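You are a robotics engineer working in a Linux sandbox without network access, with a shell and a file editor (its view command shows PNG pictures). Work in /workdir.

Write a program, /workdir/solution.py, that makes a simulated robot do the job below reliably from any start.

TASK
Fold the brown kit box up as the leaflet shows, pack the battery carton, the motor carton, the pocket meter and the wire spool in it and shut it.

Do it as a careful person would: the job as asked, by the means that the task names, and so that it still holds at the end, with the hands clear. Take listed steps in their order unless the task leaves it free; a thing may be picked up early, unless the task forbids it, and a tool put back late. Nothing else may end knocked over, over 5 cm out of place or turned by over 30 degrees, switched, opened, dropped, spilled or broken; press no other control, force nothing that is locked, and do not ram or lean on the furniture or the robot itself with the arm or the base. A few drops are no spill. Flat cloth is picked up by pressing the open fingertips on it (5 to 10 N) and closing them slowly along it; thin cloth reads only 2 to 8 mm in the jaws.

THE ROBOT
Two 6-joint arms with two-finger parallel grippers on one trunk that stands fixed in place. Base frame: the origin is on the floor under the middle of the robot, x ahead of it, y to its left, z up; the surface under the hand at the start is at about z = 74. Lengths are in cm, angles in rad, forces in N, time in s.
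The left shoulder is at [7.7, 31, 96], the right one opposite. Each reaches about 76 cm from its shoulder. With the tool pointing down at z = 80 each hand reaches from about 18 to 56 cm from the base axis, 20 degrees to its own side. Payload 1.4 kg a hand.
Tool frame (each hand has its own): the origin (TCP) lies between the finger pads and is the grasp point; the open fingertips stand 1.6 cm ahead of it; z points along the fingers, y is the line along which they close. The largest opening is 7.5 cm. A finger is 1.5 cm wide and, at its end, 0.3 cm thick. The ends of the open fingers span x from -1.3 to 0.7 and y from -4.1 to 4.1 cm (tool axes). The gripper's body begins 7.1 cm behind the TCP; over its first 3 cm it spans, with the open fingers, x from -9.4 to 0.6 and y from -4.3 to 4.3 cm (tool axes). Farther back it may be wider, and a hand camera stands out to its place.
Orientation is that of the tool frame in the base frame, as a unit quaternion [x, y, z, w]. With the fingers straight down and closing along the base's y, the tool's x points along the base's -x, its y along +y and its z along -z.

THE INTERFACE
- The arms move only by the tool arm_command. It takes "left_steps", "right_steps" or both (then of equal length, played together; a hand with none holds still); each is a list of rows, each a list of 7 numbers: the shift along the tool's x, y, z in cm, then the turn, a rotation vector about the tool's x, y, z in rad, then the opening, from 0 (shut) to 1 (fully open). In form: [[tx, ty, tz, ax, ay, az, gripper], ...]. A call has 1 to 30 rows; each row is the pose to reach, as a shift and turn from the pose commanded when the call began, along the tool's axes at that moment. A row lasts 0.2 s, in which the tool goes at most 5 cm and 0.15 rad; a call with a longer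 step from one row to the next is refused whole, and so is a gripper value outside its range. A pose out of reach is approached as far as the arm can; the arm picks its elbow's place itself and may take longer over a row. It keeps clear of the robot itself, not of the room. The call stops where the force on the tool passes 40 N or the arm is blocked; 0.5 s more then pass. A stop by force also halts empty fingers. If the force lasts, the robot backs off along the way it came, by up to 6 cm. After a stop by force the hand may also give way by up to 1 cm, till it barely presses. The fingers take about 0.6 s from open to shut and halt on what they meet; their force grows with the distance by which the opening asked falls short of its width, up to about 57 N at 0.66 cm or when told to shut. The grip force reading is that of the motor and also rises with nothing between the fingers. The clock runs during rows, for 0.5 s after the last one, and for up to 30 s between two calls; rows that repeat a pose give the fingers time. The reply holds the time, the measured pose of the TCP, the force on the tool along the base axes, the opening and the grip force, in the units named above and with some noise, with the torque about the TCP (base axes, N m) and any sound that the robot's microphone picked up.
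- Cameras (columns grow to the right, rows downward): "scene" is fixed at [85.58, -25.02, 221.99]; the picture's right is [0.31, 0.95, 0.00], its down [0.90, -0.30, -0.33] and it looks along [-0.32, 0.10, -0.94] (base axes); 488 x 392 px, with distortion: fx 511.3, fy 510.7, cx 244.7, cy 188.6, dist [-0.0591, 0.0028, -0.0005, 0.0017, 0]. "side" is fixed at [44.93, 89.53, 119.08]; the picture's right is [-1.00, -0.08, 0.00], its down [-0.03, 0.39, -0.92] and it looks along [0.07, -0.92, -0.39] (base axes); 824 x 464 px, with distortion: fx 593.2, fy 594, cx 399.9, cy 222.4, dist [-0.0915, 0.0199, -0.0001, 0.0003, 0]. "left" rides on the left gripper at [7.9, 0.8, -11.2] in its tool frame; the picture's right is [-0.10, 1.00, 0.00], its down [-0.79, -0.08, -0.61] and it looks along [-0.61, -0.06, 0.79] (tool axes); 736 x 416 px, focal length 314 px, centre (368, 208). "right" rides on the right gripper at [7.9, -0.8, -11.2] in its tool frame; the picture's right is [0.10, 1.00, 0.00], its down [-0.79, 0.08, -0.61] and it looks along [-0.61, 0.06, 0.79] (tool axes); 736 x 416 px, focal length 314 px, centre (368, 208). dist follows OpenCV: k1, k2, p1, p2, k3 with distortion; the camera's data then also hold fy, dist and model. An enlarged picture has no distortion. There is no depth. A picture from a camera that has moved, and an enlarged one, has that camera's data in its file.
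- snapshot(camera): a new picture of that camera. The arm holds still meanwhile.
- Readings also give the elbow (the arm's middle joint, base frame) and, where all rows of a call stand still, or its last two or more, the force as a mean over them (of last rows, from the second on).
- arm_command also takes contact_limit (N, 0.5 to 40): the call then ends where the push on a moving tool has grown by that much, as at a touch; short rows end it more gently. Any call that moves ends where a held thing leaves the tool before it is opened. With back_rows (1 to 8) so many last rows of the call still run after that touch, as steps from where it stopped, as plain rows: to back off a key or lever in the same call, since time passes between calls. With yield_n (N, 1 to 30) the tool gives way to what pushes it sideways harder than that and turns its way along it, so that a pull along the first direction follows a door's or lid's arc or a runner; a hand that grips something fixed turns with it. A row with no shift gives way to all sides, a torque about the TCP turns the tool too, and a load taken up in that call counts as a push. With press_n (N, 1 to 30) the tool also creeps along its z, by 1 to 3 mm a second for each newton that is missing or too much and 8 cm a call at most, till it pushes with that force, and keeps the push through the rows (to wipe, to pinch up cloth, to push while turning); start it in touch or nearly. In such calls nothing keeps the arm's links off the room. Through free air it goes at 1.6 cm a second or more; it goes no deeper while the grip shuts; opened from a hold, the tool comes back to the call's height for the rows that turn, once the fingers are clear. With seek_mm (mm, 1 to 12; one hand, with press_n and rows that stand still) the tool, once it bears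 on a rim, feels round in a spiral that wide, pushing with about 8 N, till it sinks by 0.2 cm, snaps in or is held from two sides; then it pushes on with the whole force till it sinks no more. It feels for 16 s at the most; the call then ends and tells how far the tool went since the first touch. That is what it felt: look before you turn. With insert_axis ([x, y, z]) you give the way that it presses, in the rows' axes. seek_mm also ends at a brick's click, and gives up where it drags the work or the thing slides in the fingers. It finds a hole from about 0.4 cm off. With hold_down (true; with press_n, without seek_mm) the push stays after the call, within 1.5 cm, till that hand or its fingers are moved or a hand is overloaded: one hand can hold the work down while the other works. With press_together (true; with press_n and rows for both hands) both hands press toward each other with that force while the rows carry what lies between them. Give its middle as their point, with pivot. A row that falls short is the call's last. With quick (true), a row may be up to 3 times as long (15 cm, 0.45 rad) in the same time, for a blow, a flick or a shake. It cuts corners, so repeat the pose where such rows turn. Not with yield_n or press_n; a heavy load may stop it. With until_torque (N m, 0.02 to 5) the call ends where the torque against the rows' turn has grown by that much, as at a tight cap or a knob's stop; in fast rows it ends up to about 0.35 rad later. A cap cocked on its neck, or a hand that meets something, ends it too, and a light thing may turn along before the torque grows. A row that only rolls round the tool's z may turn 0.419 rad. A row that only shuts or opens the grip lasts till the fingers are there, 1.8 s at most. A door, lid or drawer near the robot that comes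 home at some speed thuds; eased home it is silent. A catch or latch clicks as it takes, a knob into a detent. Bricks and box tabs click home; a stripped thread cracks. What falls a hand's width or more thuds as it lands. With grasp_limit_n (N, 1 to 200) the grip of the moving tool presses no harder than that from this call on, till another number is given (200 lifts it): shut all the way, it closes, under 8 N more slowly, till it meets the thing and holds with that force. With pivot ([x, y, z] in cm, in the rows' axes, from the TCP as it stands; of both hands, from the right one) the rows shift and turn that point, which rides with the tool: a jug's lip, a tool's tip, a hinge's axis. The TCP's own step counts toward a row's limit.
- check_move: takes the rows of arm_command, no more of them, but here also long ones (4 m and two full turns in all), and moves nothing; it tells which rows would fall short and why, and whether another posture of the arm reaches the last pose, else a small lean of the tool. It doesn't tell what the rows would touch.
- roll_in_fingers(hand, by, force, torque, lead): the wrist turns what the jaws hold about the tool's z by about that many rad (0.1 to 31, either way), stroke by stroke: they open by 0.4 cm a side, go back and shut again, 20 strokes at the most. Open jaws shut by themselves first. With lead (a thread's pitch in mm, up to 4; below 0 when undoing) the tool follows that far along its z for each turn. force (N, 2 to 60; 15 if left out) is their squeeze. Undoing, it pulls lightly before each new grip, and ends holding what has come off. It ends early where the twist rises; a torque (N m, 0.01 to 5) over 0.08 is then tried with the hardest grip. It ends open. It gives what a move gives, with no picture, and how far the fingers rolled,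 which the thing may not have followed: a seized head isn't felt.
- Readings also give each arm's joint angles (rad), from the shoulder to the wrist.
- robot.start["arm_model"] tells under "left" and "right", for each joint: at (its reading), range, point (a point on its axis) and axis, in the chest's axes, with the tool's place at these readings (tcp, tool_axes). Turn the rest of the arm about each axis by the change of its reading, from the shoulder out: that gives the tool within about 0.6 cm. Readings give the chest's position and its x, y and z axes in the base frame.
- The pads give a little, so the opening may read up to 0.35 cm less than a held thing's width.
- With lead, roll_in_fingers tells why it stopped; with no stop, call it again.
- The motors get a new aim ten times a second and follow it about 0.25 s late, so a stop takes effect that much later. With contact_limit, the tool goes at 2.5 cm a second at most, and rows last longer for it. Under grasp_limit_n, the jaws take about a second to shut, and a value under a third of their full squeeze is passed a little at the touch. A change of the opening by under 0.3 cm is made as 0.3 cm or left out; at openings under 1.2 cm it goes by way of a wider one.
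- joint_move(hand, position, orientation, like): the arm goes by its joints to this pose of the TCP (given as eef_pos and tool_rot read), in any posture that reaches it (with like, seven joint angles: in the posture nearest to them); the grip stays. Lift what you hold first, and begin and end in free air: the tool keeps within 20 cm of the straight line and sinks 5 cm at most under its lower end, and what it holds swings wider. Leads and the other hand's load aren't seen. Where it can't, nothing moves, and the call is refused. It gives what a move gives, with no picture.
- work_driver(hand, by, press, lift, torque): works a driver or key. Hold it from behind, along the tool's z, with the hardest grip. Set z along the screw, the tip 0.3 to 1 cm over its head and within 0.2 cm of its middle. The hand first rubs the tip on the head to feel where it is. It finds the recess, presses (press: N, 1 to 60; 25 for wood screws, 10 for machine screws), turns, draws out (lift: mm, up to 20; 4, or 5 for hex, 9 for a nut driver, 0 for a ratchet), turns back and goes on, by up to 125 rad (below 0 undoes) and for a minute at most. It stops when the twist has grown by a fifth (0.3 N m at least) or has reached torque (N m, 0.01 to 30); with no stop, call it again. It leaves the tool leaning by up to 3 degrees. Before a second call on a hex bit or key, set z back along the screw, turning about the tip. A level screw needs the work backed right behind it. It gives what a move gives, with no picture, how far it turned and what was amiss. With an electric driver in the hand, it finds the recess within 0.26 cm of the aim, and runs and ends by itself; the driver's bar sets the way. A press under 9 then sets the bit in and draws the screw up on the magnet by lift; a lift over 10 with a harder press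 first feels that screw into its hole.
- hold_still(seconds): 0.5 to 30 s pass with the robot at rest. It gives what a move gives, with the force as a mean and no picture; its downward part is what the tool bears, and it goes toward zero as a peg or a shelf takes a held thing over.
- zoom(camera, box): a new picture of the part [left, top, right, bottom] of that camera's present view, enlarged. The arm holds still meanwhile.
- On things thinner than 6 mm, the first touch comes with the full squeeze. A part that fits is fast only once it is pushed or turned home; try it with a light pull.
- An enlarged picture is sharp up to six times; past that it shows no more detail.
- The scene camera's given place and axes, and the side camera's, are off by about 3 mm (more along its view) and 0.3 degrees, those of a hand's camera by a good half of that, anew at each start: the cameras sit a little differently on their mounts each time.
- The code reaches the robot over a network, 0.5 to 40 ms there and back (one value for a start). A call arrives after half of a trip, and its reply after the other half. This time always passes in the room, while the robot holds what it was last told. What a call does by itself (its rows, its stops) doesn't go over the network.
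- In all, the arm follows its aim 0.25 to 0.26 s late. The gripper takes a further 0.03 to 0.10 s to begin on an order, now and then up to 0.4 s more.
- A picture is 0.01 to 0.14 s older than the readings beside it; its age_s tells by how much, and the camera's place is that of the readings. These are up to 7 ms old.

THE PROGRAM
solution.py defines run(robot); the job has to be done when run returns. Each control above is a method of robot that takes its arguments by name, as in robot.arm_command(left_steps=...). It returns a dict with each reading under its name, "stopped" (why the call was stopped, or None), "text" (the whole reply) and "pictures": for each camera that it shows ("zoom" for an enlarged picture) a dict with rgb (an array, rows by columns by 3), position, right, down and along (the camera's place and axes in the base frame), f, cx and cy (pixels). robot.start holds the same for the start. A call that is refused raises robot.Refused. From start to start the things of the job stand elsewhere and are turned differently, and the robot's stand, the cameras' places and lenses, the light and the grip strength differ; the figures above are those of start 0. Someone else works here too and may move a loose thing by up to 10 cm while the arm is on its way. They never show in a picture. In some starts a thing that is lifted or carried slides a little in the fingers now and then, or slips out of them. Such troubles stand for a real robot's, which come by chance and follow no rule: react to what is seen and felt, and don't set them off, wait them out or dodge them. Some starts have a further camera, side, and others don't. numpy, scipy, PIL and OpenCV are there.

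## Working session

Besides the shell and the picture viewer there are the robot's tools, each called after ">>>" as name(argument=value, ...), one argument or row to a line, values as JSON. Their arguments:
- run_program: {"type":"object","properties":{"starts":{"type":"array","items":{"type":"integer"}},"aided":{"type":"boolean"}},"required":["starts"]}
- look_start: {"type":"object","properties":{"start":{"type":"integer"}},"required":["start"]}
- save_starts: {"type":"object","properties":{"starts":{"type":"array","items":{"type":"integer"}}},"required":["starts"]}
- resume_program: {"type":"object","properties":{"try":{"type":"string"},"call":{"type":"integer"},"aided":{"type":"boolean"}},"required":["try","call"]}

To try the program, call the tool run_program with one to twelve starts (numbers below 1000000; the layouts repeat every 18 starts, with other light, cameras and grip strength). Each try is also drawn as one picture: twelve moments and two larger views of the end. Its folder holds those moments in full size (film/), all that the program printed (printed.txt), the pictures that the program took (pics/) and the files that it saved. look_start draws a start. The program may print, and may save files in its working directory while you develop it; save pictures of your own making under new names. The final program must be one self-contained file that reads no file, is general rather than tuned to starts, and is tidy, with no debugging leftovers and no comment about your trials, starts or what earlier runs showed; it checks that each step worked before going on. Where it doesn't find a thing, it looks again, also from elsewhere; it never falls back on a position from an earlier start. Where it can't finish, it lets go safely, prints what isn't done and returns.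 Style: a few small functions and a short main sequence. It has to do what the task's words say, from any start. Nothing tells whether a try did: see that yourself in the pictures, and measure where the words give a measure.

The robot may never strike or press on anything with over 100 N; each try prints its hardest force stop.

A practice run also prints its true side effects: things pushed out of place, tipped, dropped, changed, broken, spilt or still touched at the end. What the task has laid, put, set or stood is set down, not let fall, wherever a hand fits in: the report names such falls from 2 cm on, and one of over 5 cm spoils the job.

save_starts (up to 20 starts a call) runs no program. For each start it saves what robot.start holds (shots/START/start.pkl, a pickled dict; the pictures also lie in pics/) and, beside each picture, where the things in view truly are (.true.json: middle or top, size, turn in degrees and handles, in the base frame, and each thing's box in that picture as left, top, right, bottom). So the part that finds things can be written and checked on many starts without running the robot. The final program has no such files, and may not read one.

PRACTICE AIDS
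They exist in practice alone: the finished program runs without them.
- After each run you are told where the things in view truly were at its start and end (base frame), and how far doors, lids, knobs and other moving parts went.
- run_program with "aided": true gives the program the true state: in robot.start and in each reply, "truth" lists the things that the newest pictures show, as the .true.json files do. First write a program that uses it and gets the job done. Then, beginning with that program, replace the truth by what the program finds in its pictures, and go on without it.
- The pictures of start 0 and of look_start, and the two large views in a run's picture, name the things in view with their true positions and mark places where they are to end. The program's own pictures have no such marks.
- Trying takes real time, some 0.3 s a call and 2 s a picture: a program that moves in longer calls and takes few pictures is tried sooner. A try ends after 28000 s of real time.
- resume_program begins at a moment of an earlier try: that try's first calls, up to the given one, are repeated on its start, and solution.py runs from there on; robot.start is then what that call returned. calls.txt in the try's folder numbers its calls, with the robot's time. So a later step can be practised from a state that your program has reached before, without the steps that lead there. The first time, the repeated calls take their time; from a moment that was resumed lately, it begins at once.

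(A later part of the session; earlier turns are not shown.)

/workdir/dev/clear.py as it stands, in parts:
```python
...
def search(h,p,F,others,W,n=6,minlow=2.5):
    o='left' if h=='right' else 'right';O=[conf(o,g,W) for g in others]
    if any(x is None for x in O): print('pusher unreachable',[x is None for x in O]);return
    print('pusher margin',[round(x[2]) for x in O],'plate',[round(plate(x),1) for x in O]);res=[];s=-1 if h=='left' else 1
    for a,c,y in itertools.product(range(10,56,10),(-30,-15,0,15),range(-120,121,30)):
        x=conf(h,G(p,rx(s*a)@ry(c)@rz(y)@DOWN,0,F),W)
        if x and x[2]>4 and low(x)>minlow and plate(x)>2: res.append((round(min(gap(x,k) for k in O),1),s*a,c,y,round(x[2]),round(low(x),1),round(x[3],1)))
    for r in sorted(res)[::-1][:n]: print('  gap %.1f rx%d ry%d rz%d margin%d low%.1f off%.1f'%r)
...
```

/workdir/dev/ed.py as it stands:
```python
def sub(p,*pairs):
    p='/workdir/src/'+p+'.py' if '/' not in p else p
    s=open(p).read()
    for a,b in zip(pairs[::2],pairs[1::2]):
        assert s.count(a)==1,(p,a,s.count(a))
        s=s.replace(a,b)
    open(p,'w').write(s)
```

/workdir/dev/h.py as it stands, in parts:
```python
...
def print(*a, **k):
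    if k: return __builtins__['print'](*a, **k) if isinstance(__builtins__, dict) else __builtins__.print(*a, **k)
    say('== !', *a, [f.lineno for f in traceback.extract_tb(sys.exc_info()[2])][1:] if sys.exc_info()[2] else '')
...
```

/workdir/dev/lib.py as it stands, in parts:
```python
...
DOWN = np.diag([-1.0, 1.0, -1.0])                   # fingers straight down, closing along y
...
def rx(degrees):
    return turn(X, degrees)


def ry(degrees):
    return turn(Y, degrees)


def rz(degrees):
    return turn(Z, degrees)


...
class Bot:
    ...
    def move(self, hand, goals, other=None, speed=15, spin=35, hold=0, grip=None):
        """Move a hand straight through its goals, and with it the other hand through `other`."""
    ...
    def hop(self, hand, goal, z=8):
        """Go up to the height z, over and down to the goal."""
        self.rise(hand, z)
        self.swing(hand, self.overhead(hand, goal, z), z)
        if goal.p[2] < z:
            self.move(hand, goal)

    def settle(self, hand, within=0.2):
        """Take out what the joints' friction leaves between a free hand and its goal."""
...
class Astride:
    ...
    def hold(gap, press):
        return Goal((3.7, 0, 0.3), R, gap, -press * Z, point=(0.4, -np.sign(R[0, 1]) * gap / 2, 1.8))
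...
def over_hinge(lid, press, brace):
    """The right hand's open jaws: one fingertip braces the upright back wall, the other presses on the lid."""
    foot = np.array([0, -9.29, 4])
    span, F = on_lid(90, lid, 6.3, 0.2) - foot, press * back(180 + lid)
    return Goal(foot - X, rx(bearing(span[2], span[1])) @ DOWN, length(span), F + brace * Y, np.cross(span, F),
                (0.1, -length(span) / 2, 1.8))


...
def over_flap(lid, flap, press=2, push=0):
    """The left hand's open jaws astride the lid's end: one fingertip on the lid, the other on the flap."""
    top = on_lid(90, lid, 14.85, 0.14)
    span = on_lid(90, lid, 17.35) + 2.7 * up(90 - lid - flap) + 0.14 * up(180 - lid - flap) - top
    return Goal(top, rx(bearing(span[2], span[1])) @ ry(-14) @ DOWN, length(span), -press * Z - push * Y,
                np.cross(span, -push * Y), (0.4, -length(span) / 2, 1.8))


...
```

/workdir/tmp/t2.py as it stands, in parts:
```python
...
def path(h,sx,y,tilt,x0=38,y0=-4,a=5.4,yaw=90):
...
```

```bash
cd /workdir && cat > dev/ff.py <<'E'
import sys,glob,re
for run in sys.argv[1:]:
  for d in sorted(glob.glob('runs/%s*'%run)):
    try: t=open(d+'/log.txt').read()
    except: continue
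    if '== fold_front' not in t: continue
    a,t=t.split('== fold_front')[:2]; t=t.split('\n== ')[0]
    st={'WT':0,'IW':0,'FW':0}; o=[]; B=None;k=0
    for n,v in re.findall(r'\b([A-Z]+)=(-?\d+)',a): st[n]=int(v)
    for l in t.split('\n'):
        for n,v in re.findall(r'\b([A-Z]+)=(-?\d+)',l): st[n]=int(v)
        if 'roll_front_o' in l:
            k+=1
            m=re.search(r' B([-\d.]+),([-\d.]+)',l)
            e=re.search(r'\|l g([\d.]+) ([-\d.,]+) e([-\d.,]+) F([-\d,]+)',l)
            if k==1: B=m.group(1,2) if m else '00'
            if k in(3,6,7): o.append('%d/%d/%d RS%s LS%s RFE%s LFE%s e%s F%s|'%(st['FW'],st['WT'],st['IW'],*[st.get(n) for n in('RS','LS','RFE','LFE')],e.group(3),e.group(4)))
    print(d[5:].replace('_start','/'),*B,' '.join(o),'OK' if 'click' in t else 'NO')
E
python3 dev/ff.py 107 109 110 111 | sed 's/-0\.0/0/g'
```

```text
107/101 -0.1 -0.7 86/8/7 RS86 LS85 RFE89 LFE89 e-0.1,-0.4,0.3 F-2,2,2| 91/72/13 RS86 LS85 RFE96 LFE97 e-0.1,-0.2,-0.8 F-5,3,7| 91/98/13 RS90 LS90 RFE93 LFE93 e0.0,0.1,-0.9 F-1,0,4| OK
107/103 -0.1 -0.9 84/9/8 RS86 LS85 RFE89 LFE89 e-0.1,-0.5,0.6 F-2,3,2| 87/73/13 RS86 LS85 RFE92 LFE93 e-0.1,-0.5,-0.8 F-3,2,3| 87/94/15 RS90 LS90 RFE89 LFE91 e-0.1,-0.1,-0.9 F-2,0,6| OK
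107/104 -0.3 -1.1 84/9/8 RS86 LS86 RFE89 LFE89 e-0.1,-0.7,0.6 F1,1,0| 91/72/13 RS86 LS86 RFE95 LFE95 e0.0,-0.5,-0.8 F-3,1,5| 87/97/14 RS90 LS90 RFE90 LFE90 e-0.1,0.1,-0.9 F-5,4,6| OK
107/105 0.1 -0.5 86/9/8 RS84 LS89 RFE89 LFE89 e0.0,-0.6,0.5 F5,3,-1| 91/67/13 RS84 LS89 RFE98 LFE89 e-0.1,-0.3,-0.9 F-3,1,6| 85/94/13 RS90 LS89 RFE89 LFE89 e-0.1,0.2,-0.9 F3,-2,6| OK
107/106 -0.2 -0.7 84/9/8 RS86 LS84 RFE89 LFE89 e-0.1,-0.5,0.5 F-7,3,2| 91/67/13 RS86 LS84 RFE94 LFE97 e0.3,-0.5,-0.9 F-4,1,4| 88/97/13 RS90 LS91 RFE91 LFE92 e0.3,-0.1,-1.3 F-2,1,5| OK
107/107 -0.2 -0.6 85/9/8 RS86 LS83 RFE89 LFE89 e0.0,-0.5,0.4 F-0,2,-0| 91/63/13 RS86 LS83 RFE94 LFE98 e-0.4,-0.6,-0.4 F-3,2,5| 88/97/15 RS90 LS91 RFE91 LFE92 e-0.4,0.0,-1.0 F-2,1,5| OK
107/111 -0.1 -1.1 56/6/5 RS86 LS86 RFE86 LFE85 e-0.2,0.0,-0.1 F0,4,4| 51/2/1 RS86 LS86 RFE86 LFE84 e-2.1,1.9,-3.1 F-3,3,-1| 61/2/1 RS86 LS86 RFE86 LFE84 e-1.6,2.4,-2.5 F-7,6,1| NO
109/112 0.1 -0.7 87/9/8 RS85 LS91 RFE89 LFE90 e-0.1,-0.5,0.5 F-2,3,3| 91/76/13 RS85 LS91 RFE96 LFE92 e0.0,-0.3,-1.0 F-5,2,5| 89/98/13 RS90 LS91 RFE91 LFE92 e0.1,0.2,-0.8 F-1,1,6| OK
109/113 0 0 88/8/7 RS88 LS90 RFE89 LFE88 e0.1,-0.4,0.4 F0,2,0| 90/76/13 RS88 LS90 RFE92 LFE91 e-0.1,-0.1,-1.2 F-4,2,5| 88/97/13 RS90 LS90 RFE90 LFE91 e-0.1,0.4,-1.1 F-1,2,4| OK
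109/114 0.1 -0.4 87/9/8 RS87 LS89 RFE89 LFE89 e-0.1,-0.6,0.4 F2,1,0| 91/71/13 RS87 LS89 RFE89 LFE89 e0.0,-0.4,-0.9 F1,-1,3| 87/97/13 RS90 LS89 RFE89 LFE89 e-0.1,0.1,-1.0 F-3,2,4| OK
109/116 0.4 -0.5 88/8/7 RS87 LS90 RFE89 LFE90 e0.0,-0.6,0.6 F2,2,0| 90/76/13 RS87 LS90 RFE89 LFE90 e0.1,-0.2,-1.1 F-2,1,3| 87/97/13 RS90 LS90 RFE89 LFE90 e0.1,0.3,-1.1 F-4,2,5| OK
109/118 0.3 -0.3 87/8/7 RS87 LS91 RFE89 LFE90 e0.0,-0.6,0.6 F-1,2,2| 88/74/13 RS87 LS91 RFE91 LFE90 e-0.2,-0.2,-1.0 F-7,4,4| 88/97/13 RS90 LS91 RFE91 LFE90 e-0.2,0.3,-1.1 F-2,1,4| OK
109/120 0.1 -0.3 88/7/6 RS87 LS90 RFE90 LFE90 e0.0,-0.4,0.5 F2,1,1| 91/83/13 RS87 LS90 RFE90 LFE90 e-0.5,0.1,-1.1 F-4,2,4| 91/98/13 RS90 LS90 RFE90 LFE90 e-0.5,0.5,-0.7 F-6,6,7| OK
110/133 0.1 -0.2 89/8/7 RS87 LS89 RFE90 LFE88 e0.0,-0.5,0.3 F1,1,1| 89/84/13 RS89 LS89 RFE90 LFE90 e-0.1,0.1,-1.4 F5,-2,2| 89/98/15 RS89 LS89 RFE90 LFE90 e-0.1,0.4,-1.0 F-8,4,5| OK
110/135 0.6 -0.3 88/8/7 RS86 LS91 RFE89 LFE88 e-0.1,-0.4,0.4 F-1,1,2| 90/78/13 RS88 LS91 RFE94 LFE90 e0.0,0.0,-1.3 F-1,-0,3| 88/98/15 RS90 LS91 RFE91 LFE90 e0.0,0.4,-1.1 F-2,1,4| OK
110/137 0.1 -0.4 86/9/8 RS87 LS89 RFE89 LFE89 e0.1,-0.4,0.5 F-1,1,2| 91/66/13 RS87 LS89 RFE95 LFE89 e0.0,-0.3,-0.7 F-3,1,5| 85/94/13 RS90 LS89 RFE89 LFE89 e0.0,0.2,-0.9 F3,-2,4| OK
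110/141 0.5 -0.5 86/8/7 RS88 LS91 RFE89 LFE88 e-0.1,-0.4,0.4 F-1,3,4| 90/74/13 RS88 LS91 RFE91 LFE90 e-0.1,-0.4,-1.1 F-3,2,3| 87/98/13 RS90 LS91 RFE91 LFE90 e-0.1,0.2,-1.1 F-2,2,5| OK
110/142 0.1 -0.4 89/7/8 RS87 LS90 RFE90 LFE90 e-0.1,-0.4,0.3 F0,3,2| 89/88/12 RS89 LS90 RFE93 LFE90 e0.0,0.4,-1.4 F-7,5,4| 89/98/12 RS89 LS90 RFE93 LFE90 e0.0,0.8,-0.8 F-7,5,6| OK
111/144 0.2 -0.5 87/8/7 RS85 LS90 RFE89 LFE88 e-0.2,-0.5,0.5 F-1,1,2| 90/74/13 RS85 LS90 RFE95 LFE90 e-0.3,-0.2,-1.0 F-3,1,4| 86/94/15 RS90 LS90 RFE89 LFE90 e-0.3,0.4,-0.8 F-0,-0,5| OK
111/145 0.1 -0.4 86/8/7 RS85 LS91 RFE89 LFE88 e-0.2,-0.4,0.4 F-1,2,2| 91/68/13 RS85 LS91 RFE97 LFE91 e0.0,-0.2,-0.9 F1,-1,4| 84/94/13 RS90 LS91 RFE89 LFE91 e-0.3,0.3,-0.8 F3,-2,5| OK
111/146 0.2 -0.5 87/7/6 RS87 LS92 RFE89 LFE90 e-0.1,-0.5,0.4 F-4,2,2| 90/66/13 RS87 LS92 RFE92 LFE90 e-0.1,-0.4,-0.8 F-1,1,5| 90/71/38 RS87 LS92 RFE92 LFE90 e-0.1,-0.1,-0.9 F-1,1,7| NO
111/147 0.2 -0.3 87/8/7 RS86 LS90 RFE89 LFE88 e-0.1,-0.5,0.4 F1,1,1| 91/65/13 RS86 LS90 RFE95 LFE90 e-0.7,-0.2,-0.9 F-2,2,5| 85/94/13 RS90 LS90 RFE89 LFE90 e-0.7,0.5,-1.0 F-4,2,5| OK
111/148 0.1 -0.7 88/7/6 RS82 LS90 RFE88 LFE90 e-0.1,-0.5,0.4 F1,2,-1| 91/80/13 RS88 LS90 RFE98 LFE95 e-0.1,-0.1,-1.1 F-1,2,6| 91/98/13 RS90 LS90 RFE93 LFE92 e-0.1,0.3,-0.9 F-4,2,6| OK
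111/155 0.0 -0.5 86/9/8 RS87 LS92 RFE89 LFE89 e0.0,-0.4,0.5 F1,2,2| 90/67/13 RS87 LS92 RFE89 LFE89 e0.0,-0.1,-0.5 F-6,3,7| 90/70/43 RS87 LS92 RFE89 LFE89 e-0.1,0.2,-0.7 F-1,1,6| NO
111/157 0.3 -0.4 86/8/7 RS87 LS90 RFE89 LFE88 e-0.1,-0.6,0.7 F-3,3,-1| 90/67/13 RS87 LS90 RFE89 LFE90 e-0.1,-0.3,-0.6 F1,-1,3| 85/94/13 RS90 LS90 RFE89 LFE90 e-0.2,0.2,-0.9 F-3,3,5| OK
111/161 0.3 -0.4 86/10/8 RS87 LS92 RFE89 LFE88 e0.0,-0.6,0.5 F-2,2,3| 90/66/13 RS87 LS92 RFE91 LFE90 e-0.3,-0.5,-0.7 F-6,4,5| 90/72/37 RS87 LS92 RFE91 LFE90 e-0.2,-0.1,-0.8 F-1,0,6| NO
```

```bash
cd /workdir; ls runs/111_start146; ls runs/111_start146/film; grep -c . runs/111_start146/calls.txt
```

```text
calls.txt
film
film.png
log.txt
pics
pics.pkl
printed.txt
solution.py
stages.pkl
00_0s.png
01_41s.png
02_80s.png
03_130s.png
04_186s.png
05_265s.png
06_329s.png
07_455s.png
08_626s.png
09_778s.png
10_909s.png
11_1043s.png
543
```

```bash
cd /workdir && for r in 105_start55 107_start101 109_start112 110_start133 111_start146; do echo $r; sed -n '/^def hold_far_side/,/^def roll_front/p' runs/$r/solution.py | grep -E "R = |Goal|move"; done; for r in runs/107* runs/109* runs/110* runs/111*; do echo $r $(grep -A40 "== fold_front" $r/log.txt | grep -m6 "hold_far_sid" | tail -1 | cut -d: -f2- | cut -c5-) ; done; ls runs | grep ^108
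```

```text
105_start55
    R = ry(-2) @ rx(43) @ rz(90) @ DOWN
        return Goal((3.7, 0, 0.3), R, gap, -press * Z, point=(0.4, -np.sign(R[0, 1]) * gap / 2, 1.8))
    bot.move('right', [hold(OPEN, 2), hold(OPEN, 10)], speed=4)
    bot.move('right', [hold(gap, 10) for gap in (7, 6.5, 6, 5.5, 5.1)] + [hold(5.1, 18)], speed=1.5, hold=2, grip=200)
107_start101
    R = ry(-2) @ rx(43) @ rz(90) @ DOWN
        return Goal((3.7, 0, 0.3), R, gap, -press * Z, point=(0.4, -np.sign(R[0, 1]) * gap / 2, 1.8))
    bot.move('right', [hold(OPEN, 2), hold(OPEN, 10)], speed=4)
    bot.move('right', [hold(gap, 10) for gap in (7, 6.5, 6, 5.5, 5.1)] + [hold(5.1, 18)], speed=1.5, hold=2, grip=200)
109_start112
    R = ry(-2) @ rx(43) @ rz(90) @ DOWN
        return Goal((3.7, 0, 0.3), R, gap, -press * Z, point=(0.4, -np.sign(R[0, 1]) * gap / 2, 1.8))
    bot.move('right', [hold(OPEN, 2), hold(OPEN, 10)], speed=4)
    bot.move('right', [hold(gap, 10) for gap in (7, 6.5, 6, 5.5, 5.1)] + [hold(5.1, 18)], speed=1.5, hold=2, grip=200)
110_start133
    R = ry(-2) @ rx(43) @ rz(90) @ DOWN
        return Goal((3.7, 0, 0.3), R, gap, -press * Z, point=(0.4, -np.sign(R[0, 1]) * gap / 2, 1.8))
    bot.move('right', [hold(OPEN, 2), hold(OPEN, 10)], speed=4)
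    bot.move('right', [hold(gap, 10) for gap in (7, 6.5, 6, 5.5, 5.1)] + [hold(5.1, 18)], speed=1.5, hold=2, grip=200)
111_start146
    R = ry(-2) @ rx(43) @ rz(90) @ DOWN
        return Goal((3.7, 0, 0.3), R, gap, -press * Z, point=(0.4, -np.sign(R[0, 1]) * gap / 2, 1.8))
    bot.move('right', [hold(OPEN, 2), hold(OPEN, 10)], speed=4)
    bot.move('right', [hold(gap, 10) for gap in (7, 6.5, 6, 5.5, 5.1)] + [hold(5.1, 18)], speed=1.5, hold=2, grip=200)
runs/107_start101 LS=85 B-0.1,-0.7,0.0 y0 t0 |r g5.07 4.0,-0.3,0.1 e0.3,-0.3,-0.2 F3,-0,18
runs/107_start103 LS=85 B-0.1,-0.9,0.0 y-1 t0 |r g5.13 3.7,-0.1,0.2 e0.0,-0.1,-0.1 F3,1,17
runs/107_start104 LS=86 B-0.3,-1.1,0.0 y0 t0 |r g5.10 3.6,-0.2,0.1 e-0.1,-0.2,-0.2 F2,1,16
runs/107_start105 LS=89 B0.1,-0.5,0.0 y-0 t0 |r g5.08 3.3,-0.1,0.0 e-0.4,-0.1,-0.3 F1,-0,15
runs/107_start106 LS=84 B-0.2,-0.7,0.0 y-0 t0 |r g5.10 4.0,-0.4,0.2 e0.3,-0.4,-0.1 F-1,-0,17
runs/107_start107 LS=83 B-0.2,-0.6,0.0 y0 t0 |r g5.13 3.9,-0.3,0.1 e0.2,-0.3,-0.2 F2,0,17
runs/107_start111 LS=86 B-0.1,-1.1,0.0 y-1 t0 |r g5.14 3.7,-0.3,0.1 e0.0,-0.3,-0.2 F1,-1,17
runs/109_start112 LS=91 B0.1,-0.7,0.0 y-1 t0 |r g5.09 3.6,-0.4,-0.1 e-0.1,-0.4,-0.4 F5,2,14
runs/109_start113 LS=90 |r g5.18 3.5,-0.2,0.1 e-0.2,-0.2,-0.2 F0,-1,16
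runs/109_start114 LS=89 B0.1,-0.4,0.0 y-0 t0 |r g5.15 3.8,-0.2,0.2 e0.1,-0.2,-0.1 F1,1,18
runs/109_start115
runs/109_start116 LS=90 WT=2 B0.4,-0.5,0.0 y-1 t0 |r g5.17 3.7,-0.4,0.0 e0.0,-0.4,-0.3 F2,-0,16
runs/109_start117
runs/109_start118 LS=91 B0.3,-0.3,0.0 y-0 t0 |r g5.08 3.6,-0.3,0.0 e-0.1,-0.3,-0.3 F2,1,16
runs/109_start120 IW=2 LS=90 B0.1,-0.3,0.0 y-1 t0 |r g5.10 3.9,-0.3,0.2 e0.2,-0.3,-0.1 F2,-0,16
runs/110_start127
runs/110_start129
runs/110_start130
runs/110_start133 LS=89 B0.1,-0.2,0.0 y0 t0 |r g5.15 3.9,-0.3,0.1 e0.2,-0.3,-0.2 F2,0,17
runs/110_start135 IW=2 LS=91 B0.6,-0.3,0.0 y-1 t0 |r g5.15 3.8,-0.2,0.2 e0.1,-0.2,-0.1 F-0,0,16
runs/110_start137 LS=89 B0.1,-0.4,0.0 y-1 t0 |r g5.10 3.8,-0.2,0.1 e0.1,-0.2,-0.2 F-0,-0,18
runs/110_start141 LS=91 B0.5,-0.5,0.0 y-1 t0 |r g5.10 3.6,-0.4,0.0 e-0.1,-0.4,-0.3 F0,1,17
runs/110_start142 LS=90 B0.1,-0.4,0.0 y-0 t0 |r g5.17 3.8,-0.4,0.0 e0.1,-0.4,-0.3 F1,-0,18
runs/111_start144 IW=2 LS=90 B0.2,-0.5,0.0 y-0 t0 |r g5.12 3.6,-0.1,0.1 e-0.1,-0.1,-0.2 F0,0,16
runs/111_start145 LS=91 B0.1,-0.4,0.0 y0 t0 |r g5.14 3.7,-0.1,0.2 e0.0,-0.1,-0.1 F2,-1,17
runs/111_start146 LS=92 B0.2,-0.5,0.0 y-0 t0 |r g5.12 3.9,-0.2,0.3 e0.2,-0.2,0.0 F-2,0,18
runs/111_start147 LS=90 B0.2,-0.3,0.0 y-0 t0 |r g5.16 3.8,-0.3,0.1 e0.1,-0.3,-0.2 F2,-0,18
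runs/111_start148 LS=90 B0.1,-0.7,0.0 y-0 t0 |r g5.12 3.4,-0.2,-0.2 e-0.3,-0.2,-0.5 F3,-1,16
runs/111_start155 LS=92 WT=2 B0.0,-0.5,0.0 y-0 t0 |r g5.18 3.8,-0.1,0.2 e0.1,-0.1,-0.1 F4,-0,17
runs/111_start157 LS=90 WT=2 B0.3,-0.4,0.0 y-1 t0 |r g5.10 3.8,-0.2,0.3 e0.1,-0.2,0.0 F2,-0,18
runs/111_start161 LS=92 B0.3,-0.4,0.0 y-1 t0 |r g5.18 3.7,-0.3,0.0 e0.0,-0.3,-0.3 F2,1,16
108_start111
```

```bash
cd /workdir && ./S 111_start148 shut 0 42 200; echo; ./S 111_start147 shut 0 24 200
```

```text
== shut call 566 t=0
#568 clamp:1297  |l g3.60 0.1,9.0,6.7 e0.1,0.2,0.2 F-2,1,1
#569 clamp:1297  |l g3.60 0.2,8.9,3.1 e0.2,0.1,0.1 F-1,2,0
#570 clamp:1298 IW=93 |l g0.87 0.1,8.9,3.0 e0.1,0.1,0 F1,0,0
#571 carry_tray:1308  |l g0.87 0.1,8.9,3.1 e0.1,0.1,-0.3 F1,-1,-0
#572 carry_tray:1310  B0.2,0.2,0 |l g0.87 0.2,9.4,2.9 e0.2,0.6,-0.1 F-3,1,10
#573 bring_lid_ov:1463  b~30 B0.2,0.2,0 |r g00 -0.9,-32.5,8.1 e0.1,-0.2,0.1 F-1,0,1
#574 bring_lid_ov:1463  b~30 B0.2,0.2,0 |r g00 -1.1,-32.4,3.4 e-0.1,-0.1,0.1 F-2,1,3
#575 bring_lid_ov:1464 BW=33 b~33 B0.2,0.2,0 |r g00 -0.9,-14.3,2.4 e0.1,0,0 F3,-1,-3
#576 push_lid:1321 BW=90 L=12 b~91 B0.2,0.2,0 |r g00 -0.9,-8.8,4.6 e0.1,0.5,0.7 F0,-4,-3 |l g0.90 0.1,9.1,2.9 e0.1,0.3,-0.1 F-10,9,14
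#577 push_lid:1321 L=22 b~91 B0.2,0.2,0 |r g7.22 -1.2,-8.8,4.0 e-0.2,0.4,0 F1,-1,-1 |l g0.90 0.1,9.2,2.8 e0.1,0.4,-0.2 F-1,5,13
#578 bring_lid_ov:1467  b~91 B0.2,0.2,0 |l g3.38 -0.1,9.4,3.1 e-0.1,0.1,0.1 F7,6,-1
#579 bring_lid_ov:1468 L=59 b~91 |r g6.94 -1.2,-9.0,4.0 e-0.2,0.3,0 F-1,-2,1 |l g3.35 -0.1,9.4,3.0 e-0.1,0.1,0 F0,3,1
#580 bring_lid_ov:1470  b~91 B0.1,-0.2,0 |l g2.01 0.1,14.3,4.7 e0.1,0,0.2 F-1,-1,1 |r g6.94 -1.3,-9.3,3.9 e-0.3,0,-0.1 F1,-2,2
#581 tuck_flap:1483  b~91 B0.1,-0.2,0 |l g2.01 -0.2,13.7,16.1 e-0.2,-0.1,-0.4 F0,0,-2
#582 tuck_flap:1483  b~89 |l g4.50 -0.1,3.0,16.3 e-0.1,0.2,-0.2 F-1,0,-1
#583 tuck_flap:1483  b~89 |l g4.50 0.1,2.8,14.1 e0.1,0,0.3 F1,0,1
#584 tuck_flap:1484  b~89 |l g4.50 0,2.8,13.8 e0,0.1,0 F1,0,1
#585 tuck_flap:1485 L=74 LF=66 b~91 B0.1,0.3,0 |l g4.80 -0.1,4.9,9.2 e-0.1,0,-0.7 F1,-1,0 |r g6.94 -1.1,-8.9,4.1 e-0.1,0.4,0.1 F1,1,-2
#586 tuck_flap:1486 L=78 LF=75 b~91 B0.1,0.7,0 |l g4.22 -0.4,5.7,9.0 e-0.4,0.8,-0.9 F1,3,2 |r g6.94 -0.9,-8.4,4.5 e0.1,0.9,0.5 F1,-1,-1
#587 tuck_flap:1487 L=80 LF=72 b~89 B0.3,0.4,0 y-1 t0 |l g3.04 0,6.7,9.0 e0,1.9,-0.9 F-1,5,5
#588 tuck_flap:1488 L=83 LF=61 WT=86 b~91 B0.5,0,0 y-2 t0 |l g2.98 0.5,7.1,8.3 e0.5,1.6,0.9 F-4,9,12
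#589 tuck_flap:1489 LF=51 b~90 B0.6,-0.7,0 y-3 t0 |l g5.15 -0.3,5.1,6.6 e-0.3,-0.4,-0.5 F-7,4,2 |r g6.94 -1.1,-9.7,3.8 e-0.1,-0.5,-0.2 F1,-1,-0
#590 tuck_flap:1490 L=88 LF=6 b~90 B0.6,-0.7,0 y-3 t0 |l g5.15 -0.2,5.4,5.6 e-0.2,-0.3,0.7 F3,-1,15
#591 tuck_flap:1491 wait  b~90 B0.6,-0.7,0 y-3 t0
#592 tuck_flap:1492 BW=86 L=81 LF=24 b~85 B0.6,-0.6,0 y-3 t0 |r g6.94 -1.2,-15.3,9.8 e-0.2,0,-0.2 F-1,0,-1 |l g5.15 -0.2,7.5,9.3 e-0.2,-0.2,-0.5 F6,-3,-2
#593 tuck_flap:1493 wait  b~85 B0.6,-0.6,0 y-3 t0
== ! shut: the lid did not stay shut [1502]
#601 clamp:1297  b~52 |l g3.35 0,9.0,6.6 e0,0.2,0.1 F-2,1,0
#602 clamp:1297  |l g3.35 0.2,8.9,3.3 e0.2,0.1,0.3 F1,1,1
#603 clamp:1298 IW=95 |l g0.87 0.1,9.0,3.2 e0.1,0.2,0.2 F-2,1,-0
#604 carry_tray:1308  |l g0.87 0,9.0,3.3 e0,0.2,-0.1 F-1,1,-1
#605 carry_tray:1310  B-0.2,-0.3,0 y-1 t0 |l g0.87 0.1,9.0,3.1 e0.1,0.2,0.1 F-1,0,10
#606 bring_lid_ov:1463  B-0.2,-0.3,0 y-1 t0 |r g00 -1.0,-32.4,8.0 e0,-0.1,0 F0,0,0
#607 bring_lid_ov:1463  B-0.2,-0.3,0 y-1 t0 |r g00 -1.0,-32.4,3.4 e0,-0.1,0.1 F-2,2,3
#608 bring_lid_ov:1464  b~51 B-0.2,-0.3,0 y-1 t0 |r g00 -1.1,-14.4,2.4 e-0.1,-0.1,0 F2,-1,-2
#609 push_lid:1321 BW=91 L=38 b~91 B-0.2,-0.3,0 |r g00 -0.8,-9.1,4.6 e0.2,0.1,0.6 F1,-9,0 |l g0.87 -0.1,8.7,3.1 e-0.1,-0.1,0.1 F1,4,14
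#610 push_lid:1321 L=40 b~89 |r g7.25 -1.1,-9.2,3.4 e-0.1,0.1,-0.6 F0,-2,-4 |l g0.90 0,8.8,3.1 e0,0,0.1 F0,5,16
#611 bring_lid_ov:1467 L=49 b~90 B-0.2,-0.2,0 y-1 t0 |l g3.35 -0.2,9.1,3.1 e-0.2,-0.2,0.1 F-5,2,1
#612 bring_lid_ov:1468 L=63 LF=35 b~90 B-0.3,-0.2,0 y-1 t0 |r g6.94 -1.2,-9.3,3.7 e-0.2,0,-0.3 F2,-1,0 |l g3.35 -0.2,9.1,3.1 e-0.2,-0.2,0.1 F-3,1,0
#613 bring_lid_ov:1470  b~90 B-0.3,-0.2,0 y-1 t0 |l g1.95 0,14.2,4.7 e0,-0.1,0.2 F-1,-1,0 |r g6.94 -1.3,-9.4,3.6 e-0.3,-0.1,-0.4 F-2,-1,1
#614 tuck_flap:1483  b~90 B-0.3,-0.2,0 y-1 t0 |l g1.95 0,13.8,16.2 e0,0,-0.3 F10,3,-1

== shut call 527 t=0
#529 clamp:1297  |l g3.40 0,8.9,6.7 e0,0.1,0.2 F5,-4,-1
#530 clamp:1297  |l g3.40 0.1,8.8,3.2 e0.1,0,0.2 F0,1,0
#531 clamp:1298  |l g0.87 0.1,8.9,3.1 e0.1,0.1,0.1 F-2,2,-0
#532 carry_tray:1308  |l g0.87 0,8.8,3.2 e0,0,-0.2 F0,0,-3
#533 carry_tray:1310  B-0.1,0.2,0 |l g0.87 -0.2,9.4,2.8 e-0.2,0.6,-0.2 F-1,-1,9
#534 bring_lid_ov:1463  b~30 B-0.1,0.2,0 |r g00 -0.9,-32.5,8.1 e0.1,-0.2,0.1 F1,0,1
#535 bring_lid_ov:1463  b~30 B-0.1,0.2,0 |r g00 -1.1,-32.4,3.3 e-0.1,0,0 F-1,0,1
#536 bring_lid_ov:1464 BW=33 b~33 B-0.1,0.2,0 |r g00 -0.9,-14.4,2.4 e0.1,-0.1,0.1 F0,-2,2
#537 push_lid:1321 BW=90 b~91 B-0.1,0.2,0 |r g00 -0.9,-8.7,4.8 e0.1,0.6,0.8 F0,-5,4 |l g0.89 -0.2,8.8,2.8 e-0.2,0,-0.2 F3,2,13
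#538 push_lid:1321 L=22 b~91 B-0.1,0.2,0 |r g7.29 -1.1,-8.7,4.1 e-0.1,0.6,0.1 F-1,-1,-2 |l g0.89 -0.2,8.9,2.8 e-0.2,0.1,-0.2 F-1,4,13
#539 bring_lid_ov:1467 WT=87 b~89 B-0.1,0.2,0 |l g3.38 0.2,9.1,3.3 e0.2,-0.2,0.3 F-3,2,1
#540 bring_lid_ov:1468 L=59 b~91 |r g6.97 -1.1,-8.9,4.0 e-0.1,0.4,0 F-1,-3,2 |l g3.36 0.2,9.1,3.3 e0.2,-0.2,0.3 F-2,3,1
#541 bring_lid_ov:1470  b~91 |l g1.99 0,14.2,4.7 e0,-0.1,0.2 F1,-1,-2 |r g6.99 -1.0,-9.0,4.0 e0,0.3,0 F-2,-3,1
#542 tuck_flap:1483  b~91 |l g1.99 0,13.7,16.3 e0,-0.1,-0.2 F-3,-1,-1
#543 tuck_flap:1483  b~91 |l g4.59 0,2.8,16.4 e0,0.1,-0.1 F2,0,-0
#544 tuck_flap:1483  b~91 |l g4.59 0,2.8,13.7 e0,0,-0.1 F1,1,1
#545 tuck_flap:1485 L=70 b~90 B-0.1,0.4,0 |l g4.90 -0.3,4.9,9.4 e-0.3,0.1,-0.5 F2,-1,1 |r g6.99 -1.0,-8.8,4.0 e0,0.5,0 F1,0,-2
#546 tuck_flap:1486 L=73 LF=89 b~91 B-0.1,0.8,0 |l g4.04 -0.5,5.2,9.2 e-0.5,0.4,-0.7 F1,1,1 |r g6.99 -0.8,-8.3,4.5 e0.2,1.0,0.5 F0,-1,-1
#547 tuck_flap:1487 BW=88 L=76 LF=111 b~88 B-0.1,0.8,0 |l g2.90 -0.3,5.6,9.2 e-0.3,0.8,-0.7 F0,3,1
#548 tuck_flap:1488 L=85 b~87 B-0.1,0.8,0 |l g3.23 -0.3,6.0,6.7 e-0.3,0.5,-0.7 F0,3,4
#549 tuck_flap:1489 LBE=89 LF=91 RBE=89 b~86 B-0.3,0.9,0 y1 t0 |l g5.24 -0.8,5.2,6.5 e-0.8,-0.4,-0.7 F-6,4,1 |r g6.97 -0.9,-8.9,4.3 e0.1,0.4,0.3 F0,0,-1
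#550 tuck_flap:1490 L=94 LF=86 b~88 B-0.3,0.9,0 y1 t0 |l g5.24 -1.3,6.1,4.0 e-1.3,0.4,-0.8 F3,-1,7
#551 tuck_flap:1491 wait  b~88 B-0.3,0.9,0 y1 t0
```

```bash
cd /workdir && cat > dev/tf.py <<'E'
import sys,glob,re
for run in sys.argv[1:]:
  for d in sorted(glob.glob('runs/%s*'%run)):
    try: t=open(d+'/log.txt').read()
    except: continue
    if '== shut' not in t: continue
    a,t=t.split('== shut')[:2]; t0=t; t=t.split('\n== ')[0]
    st={}; o=[]; B=None;k=0
    for n,v in re.findall(r'\b([A-Z]+)=(-?\d+)',a): st[n]=int(v)
    L=[l for l in t.split('\n') if 'tuck_flap' in l and '|l' in l]
    first=len(L)-8
    for l in t.split('\n'):
        for n,v in re.findall(r'\b([A-Z]+)=(-?\d+)',l): st[n]=int(v)
        if l in L:
            k=L.index(l)-first
            m=re.search(r' B([-\d.]+),([-\d.]+)',l)
            e=re.search(r'\|l g([\d.]+) ([-\d.,]+) e([-\d.,]+) F([-\d,]+)',l)
            if 0<=k<=4: o.append('%s/%s B%s e%s|'%(st.get('L'),st.get('LF'),m.group(2) if m else 0,e.group(3).split(',',1)[1]))
    print(d[5:].replace('_start','/'),' '.join(o),'NO' if '== !' in t0 else 'OK')
E
python3 dev/tf.py 100 101 102 103 104 105 106 107 109 110 111 | sed 's/-0\.0/0/g'
```

```text
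100/45 67/67 B0 e0.2,-0.2| 67/70 B0 e0.2,-0.2| 82/68 B0 e-1.6,0.6| OK
101/45  OK
102/45 68/67 B0 e0.1,0.2| 72/67 B0 e0.0,-0.6| 72/82 B0.3 e0.1,-0.6| 72/101 B0.3 e0.5,-0.5| 82/101 B0.3 e0.4,-0.1| OK
104/54 60/64 B0 e0.0,-0.2| 72/64 B0.3 e-0.1,-0.6| 75/88 B0.7 e0.4,-0.9| 77/109 B0.7 e0.8,-1.0| 84/106 B0.7 e0.7,-0.3| OK
104/58 60/65 B0 e0.1,-0.1| 72/65 B0.4 e0.1,-0.6| 76/88 B0.9 e0.5,-0.8| 80/110 B0.9 e1.1,-1.0| 88/110 B0.9 e0.8,-0.3| OK
104/61 62/65 B0 e0.1,-0.1| 73/65 B0 e-0.2,-0.6| 75/85 B0.6 e0.3,-0.7| 78/108 B0.6 e0.9,-1.0| 86/108 B0.6 e0.5,0.0| OK
104/62 58/65 B0 e0.0,-0.3| 71/65 B0.4 e0.1,-0.6| 73/90 B0.8 e0.4,-0.7| 73/108 B0.8 e0.9,-0.6| 84/106 B0.8 e0.8,-0.4| OK
104/66 61/65 B0 e0.0,0.0| 72/65 B0.4 e-0.1,-0.5| 74/91 B0.8 e0.4,-0.6| 77/112 B0.8 e0.9,-0.8| 84/112 B0.8 e0.5,-0.2| OK
105/55 59/66 B0.3 e0.0,0.1| 72/66 B0.6 e0.0,-0.6| 74/88 B1.0 e0.4,-0.6| 78/110 B1.0 e0.9,-0.8| 86/107 B0.9 e0.8,-0.3| OK
105/56 63/65 B0 e0.1,0.1| 71/65 B0.6 e0.1,-0.6| 74/92 B0.9 e0.4,-0.6| 78/112 B0.9 e0.9,-0.8| 86/108 B0.9 e0.8,-0.4| OK
105/57 48/115 B2.0 e2.5,0.5| 48/119 B1.7 e0.3,1.0| 44/139 B1.7 e-1.9,-0.4| 40/114 B1.7 e-2.0,-0.5| 40/114 B1.7 e-1.8,-1.5| NO
105/60 60/66 B0.2 e0.0,0.0| 71/66 B0.4 e0.0,-0.6| 74/87 B0.8 e0.3,-0.7| 74/110 B0.8 e0.8,-0.7| 84/106 B0.8 e0.7,-0.4| OK
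105/63 61/62 B0 e-0.1,-0.1| 71/62 B0.6 e-0.1,-0.5| 74/88 B1.0 e0.5,-0.6| 77/112 B1.0 e1.0,-1.0| 85/112 B1.0 e0.7,-0.4| OK
105/64 58/66 B0.3 e0.0,0.0| 72/66 B0.4 e0.0,-0.7| 75/86 B0.8 e0.3,-0.9| 75/109 B0.8 e0.7,-1.0| 84/106 B0.8 e0.6,-0.3| OK
105/77 61/66 B0 e-0.1,0.0| 72/66 B0.6 e0.0,-0.6| 75/90 B1.0 e0.5,-0.7| 78/111 B1.0 e0.9,-0.8| 87/111 B1.0 e0.7,-0.3| OK
106/57 60/66 B0.2 e0.0,-0.1| 71/66 B0.4 e0.0,-0.5| 73/88 B0.8 e0.3,-0.6| 75/110 B0.8 e0.7,-0.7| 84/108 B0.8 e0.6,-0.6| OK
107/101 59/66 B0 e0.1,-0.1| 72/66 B0.4 e0.1,-0.6| 76/86 B0.9 e0.6,-0.8| 81/108 B0.9 e1.1,-1.0| 88/108 B0.9 e0.8,-0.2| OK
107/103 60/67 B0.1 e0.1,-0.3| 71/67 B0.4 e0.1,-0.4| 74/86 B0.7 e0.4,-0.6| 76/110 B0.7 e0.9,-0.8| 85/107 B0.7 e0.8,-0.4| OK
107/104 61/64 B-0.1 e0.1,-0.1| 72/64 B0.5 e0.1,-0.4| 76/91 B0.9 e0.5,-0.7| 81/110 B0.9 e1.1,-1.0| 88/110 B0.9 e0.8,-0.1| OK
107/105 59/66 B0.3 e0.0,0.1| 70/66 B0.6 e0.0,-0.5| 74/90 B1.0 e0.4,-0.8| 78/111 B1.0 e0.8,-0.8| 87/106 B1.0 e0.7,-0.5| OK
107/106 61/64 B0 e0.0,0.2| 71/64 B0.4 e0.0,-0.7| 74/86 B0.7 e0.3,-0.8| 76/107 B0.7 e0.8,-0.8| 85/104 B0.7 e0.7,-0.5| OK
107/107 59/65 B0.2 e0.1,0.1| 72/65 B0.5 e0.1,-0.5| 75/90 B0.9 e0.4,-0.6| 77/113 B0.9 e0.9,-0.8| 85/110 B0.9 e0.6,-0.2| OK
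109/112 58/66 B-0.1 e-0.1,0.0| 72/66 B0.2 e-0.1,-0.5| 76/83 B0.6 e0.4,-0.8| 80/106 B0.6 e0.8,-0.8| 87/106 B0.6 e0.6,0.0| OK
109/113 60/66 B0.2 e0.0,0.0| 72/66 B0.5 e0.0,-0.6| 74/88 B0.8 e0.3,-0.8| 76/112 B0.8 e0.8,-1.0| 84/110 B0.8 e0.6,-0.5| OK
109/114 60/66 B0.2 e0.0,0.2| 71/66 B0.5 e-0.1,-0.5| 74/86 B0.7 e0.3,-0.6| 76/110 B0.7 e0.7,-0.8| 84/107 B0.7 e0.5,-0.3| OK
109/116 60/61 B0 e0.1,-0.2| 72/61 B0.3 e0.0,-0.6| 74/85 B0.7 e0.3,-0.7| 77/107 B0.7 e0.8,-0.9| 85/107 B0.7 e0.7,-0.3| OK
109/118 59/67 B0.4 e-0.1,0.1| 71/67 B0.5 e-0.1,-0.4| 73/87 B0.8 e0.2,-0.5| 73/107 B0.8 e0.6,-0.5| 84/105 B0.8 e0.5,-0.4| OK
109/120 62/65 B0 e-0.1,0.1| 74/65 B0.4 e-0.1,-0.6| 76/84 B0.8 e0.7,-0.6| 80/112 B0.8 e1.0,-1.0| 86/112 B0.8 e0.7,0.0| OK
110/133 60/66 B0 e0.1,0.0| 73/66 B0.4 e-0.1,-0.8| 75/87 B0.7 e0.3,-0.9| 79/108 B0.7 e1.0,-1.1| 86/108 B0.7 e0.6,-0.3| OK
110/135 62/66 B0 e0.1,-0.1| 72/66 B0.6 e0.1,-0.7| 75/87 B0.9 e0.5,-0.8| 79/110 B0.9 e1.0,-1.1| 87/110 B0.9 e0.7,-0.4| OK
110/137 59/65 B0.3 e0.1,0.0| 70/65 B0.5 e-0.1,-0.4| 73/87 B0.7 e0.2,-0.6| 76/110 B0.7 e0.7,-0.9| 84/106 B0.7 e0.5,-0.4| OK
110/141 59/66 B0 e0.0,0.0| 72/66 B0.5 e0.0,-0.7| 74/86 B0.7 e0.4,-0.6| 77/108 B0.7 e0.9,-0.9| 85/106 B0.7 e0.6,-0.4| OK
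110/142 59/60 B0 e0.0,-0.1| 74/62 B0.3 e0.1,-0.9| 76/85 B0.7 e0.5,-0.8| 80/107 B0.7 e1.0,-1.1| 86/107 B0.7 e0.7,0.0| OK
111/144 60/65 B0.1 e0.0,0.0| 71/65 B0.3 e0.1,-0.4| 73/88 B0.8 e0.4,-0.5| 73/110 B0.8 e0.9,-0.7| 83/105 B0.8 e0.8,-0.2| OK
111/145 58/66 B0.2 e0.0,0.0| 70/66 B0.4 e0.0,-0.4| 73/87 B0.7 e0.3,-0.6| 73/111 B0.7 e0.5,-0.6| 84/111 B0.7 e0.5,-0.6| OK
111/147 59/66 B0 e0.0,-0.1| 70/66 B0.4 e0.1,-0.5| 73/89 B0.8 e0.4,-0.7| 76/111 B0.8 e0.8,-0.7| 85/111 B0.8 e0.5,-0.7| OK
111/148 59/64 B0 e0.1,0.0| 74/66 B0.3 e0.0,-0.7| 78/75 B0.7 e0.8,-0.9| 80/72 B0.4 e1.9,-0.9| 83/61 B0.0 e1.6,0.9| NO
111/157 60/62 B0.1 e0.0,0.0| 71/62 B0.4 e0.0,-0.5| 73/87 B0.8 e0.3,-0.6| 76/109 B0.8 e0.8,-0.6| 85/106 B0.8 e0.7,-0.3| OK
```

```bash
cd /workdir && sed -n '592,603p' runs/111_start148/calls.txt | cut -c1-120; cat dev/ed.py; python3 - <<'E'
import sys; sys.path.insert(0,'dev')
from ed import sub
sub('e_fold', "R = ry(-2) @ rx(43) @ rz(90) @ DOWN", "R = ry(1.5) @ rx(43) @ rz(90) @ DOWN")
sub('e_fold', "(7, 6.5, 6, 5.5, 5.1)] + [hold(5.1, 18)], speed=1.5, hold=2, grip=200)\n    return hold(5.1, 18)", "(7, 6.5, 6, 5.5, 4.8)] + [hold(4.8, 18)], speed=1.5, hold=2, grip=12)\n    return hold(4.8, 18)")
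sub('f_lid', """    bot.hop('left', over_flap(54, 60, 0), 16.5)
    bot.settle('left')
    bot.move('left', [over_flap(63, 50, 1), over_flap(71, 45)], over_hinge(56, 0, 2), speed=4, hold=1)
    bot.move('left', [over_flap(71, flap, 2, push) for flap, push in ((60, 0), (72, 1), (84, 2))], over_hinge(56, 0, 4), spin=12, grip=200)
    bot.move('left', [over_flap(71, flap, 2, 2) for flap in (100, 116)], spin=12, hold=2)
    bot.move('left', [over_flap(76, 114, 3, 2), over_flap(81, 112, 4, 2)], speed=2, hold=1)
""", """    bot.hop('left', over_flap(54, 50, 0), 16.5)
    bot.settle('left')
    bot.move('left', [over_flap(61, 35, 1), over_flap(66, 25)], over_hinge(56, 0, 2), speed=4, hold=1)
    bot.move('left', [over_flap(66, flap, 2, max(0, flap / 12 - 5)) for flap in (45, 60, 72, 84)], over_hinge(56, 0, 4), spin=12, grip=200)
    bot.move('left', [over_flap(66, flap, 2, 2) for flap in (100, 116)], spin=12, hold=2)
    bot.move('left', [over_flap(71, 116, 2, 2), over_flap(76, 114, 3, 2), over_flap(81, 112, 4, 2)], speed=2, hold=1)
""")
E
ONCE=1 ./B raise_lid 111 fold_front
```

```text
592 1144.2 s arm_command
593 1147.7 s hold_still
594 1152.2 s arm_command
595 1156.5 s arm_command
596 1156.5 s zoom
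597 1156.6 s zoom
598 1157.4 s joint_move
599 1158.1 s joint_move
600 1158.1 s zoom
601 1163.1 s arm_command
602 1164.0 s arm_command
603 1165.8 s arm_command
def sub(p,*pairs):
    p='/workdir/src/'+p+'.py' if '/' not in p else p
    s=open(p).read()
    for a,b in zip(pairs[::2],pairs[1::2]):
        assert s.count(a)==1,(p,a,s.count(a))
        s=s.replace(a,b)
    open(p,'w').write(s)
111_start148 365
111_start145 350
111_start147 359
111_start157 343
111_start144 395
111_start146 353
111_start155 355
111_start161 351
```

>>> resume_program(
  try="111_start146",
  call=353,
  aided=true,
)

```text
start 146: the program ran to its end; ended at 780 s after 42 calls; force stops 0; side effects: kit box is still touched; picture: runs/112_start146/film.png
truly, at the start (base frame, cm): brown kit box middle [38.2, -5.9, 74.1], turned 150.0 degrees; battery carton middle [38.7, 26.8, 74.8], turned -158.0 degrees; brown kit box inside top [38.1, -6.0, 74.3], turned 150.0 degrees; motor carton middle [66.0, 28.5, 75.1], turned 178.0 degrees; pocket meter middle [30.0, 33.0, 75.0], turned -50.0 degrees; wire spool middle [54.7, 14.3, 75.0], turned 92.0 degrees; brown kit box right side middle [28.5, -0.4, 74.1], turned to 0.0 degrees (shut 90.0, open 0.0); brown kit box right back ear middle [22.9, -10.4, 74.1], turned to 0.0 degrees (shut 90.0, open 0.0); brown kit box right front ear middle [34.4, 9.8, 74.1], turned to -0.0 degrees (shut 90.0, open 0.0); brown kit box back wall middle [32.4, -15.9, 74.1], turned to -0.0 degrees (shut 90.0, open 0.0); brown kit box front wall middle [43.9, 4.2, 74.1], turned to -0.0 degrees (shut 90.0, open 0.0); brown kit box wall top middle [45.3, 6.6, 74.1], turned to -0.0 degrees (shut 90.0, open 0.0); brown kit box right lid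 wing middle [18.0, -20.8, 74.1], turned to 0.0 degrees (shut 90.0, open 0.0); brown kit box inner wall middle [46.6, 8.9, 74.1], turned to -0.0 degrees (shut 90.0, open 0.0); brown kit box left side middle [47.8, -11.3, 74.1], turned to 0.0 degrees (shut 90.0, open 0.0); brown kit box lid middle [27.0, -25.5, 74.1], turned to 0.0 degrees (shut 90.0, open 0.0)
truly, at the end (base frame, cm): brown kit box middle [40.1, -9.6, 74.1], turned -180.0 degrees; battery carton middle [41.7, 29.5, 74.8], turned -180.0 degrees; brown kit box inside top [40.1, -9.7, 74.3], turned -180.0 degrees; motor carton middle [55.5, 29.7, 75.1], turned -179.0 degrees; pocket meter middle [48.8, 29.6, 75.0], turned 1.0 degrees; wire spool middle [35.0, 29.6, 75.0], turned 12.0 degrees; brown kit box left side middle [48.8, -9.6, 76.6], turned to 89.2 degrees (shut 90.0, open 0.0); brown kit box wall top middle [40.1, -0.7, 79.0], turned to 90.3 degrees (shut 90.0, open 0.0); brown kit box inner wall middle [40.1, -1.1, 76.6], turned to 88.9 degrees (shut 90.0, open 0.0); brown kit box front wall middle [40.1, -0.4, 76.6], turned to 89.4 degrees (shut 90.0, open 0.0); brown kit box left back ear middle [46.1, -18.4, 76.6], turned to 90.4 degrees (shut 90.0, open 0.0); brown kit box left front ear middle [45.9, -0.7, 76.6], turned to 89.6 degrees (shut 90.0, open 0.0); brown kit box right front ear middle [34.4, -0.7, 76.5], turned to 89.6 degrees (shut 90.0, open 0.0); brown kit box back wall middle [40.1, -21.1, 74.1], turned to 0.0 degrees (shut 90.0, open 0.0); brown kit box right side middle [31.5, -9.6, 76.6], turned to 90.1 degrees (shut 90.0, open 0.0); brown kit box right back ear middle [34.2, -18.4, 76.5], turned to 90.2 degrees (shut 90.0, open 0.0)
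truly, parts that move: brown kit box right side turns from 90 (shut) to 0 (open) degrees: 0 at the start, 0 to 159.8 on the way, 90.1 at the end; brown kit box right back ear turns from 90 (shut) to 0 (open) degrees: 0 at the start, -74.8 to 162.7 on the way, 90.2 at the end; brown kit box right front ear turns from 90 (shut) to 0 (open) degrees: -0 at the start, -74.8 to 145.4 on the way, 89.6 at the end; brown kit box back wall turns from 90 (shut) to 0 (open) degrees: -0 at the start, -1.2 to 0.9 on the way, 0 at the end; brown kit box front wall turns from 90 (shut) to 0 (open) degrees: -0 at the start, -0 to 90.5 on the way, 89.4 at the end; brown kit box wall top turns from 90 (shut) to 0 (open) degrees: -0 at the start, -0.1 to 97.2 on the way, 90.3 at the end; brown kit box right lid wing turns from 90 (shut) to 0 (open) degrees: 0 at the start, 0 to 0.3 on the way, 0.2 at the end; brown kit box inner wall turns from 90 (shut) to 0 (open) degrees: -0 at the start, -0 to 108.5 on the way, 88.9 at the end
```

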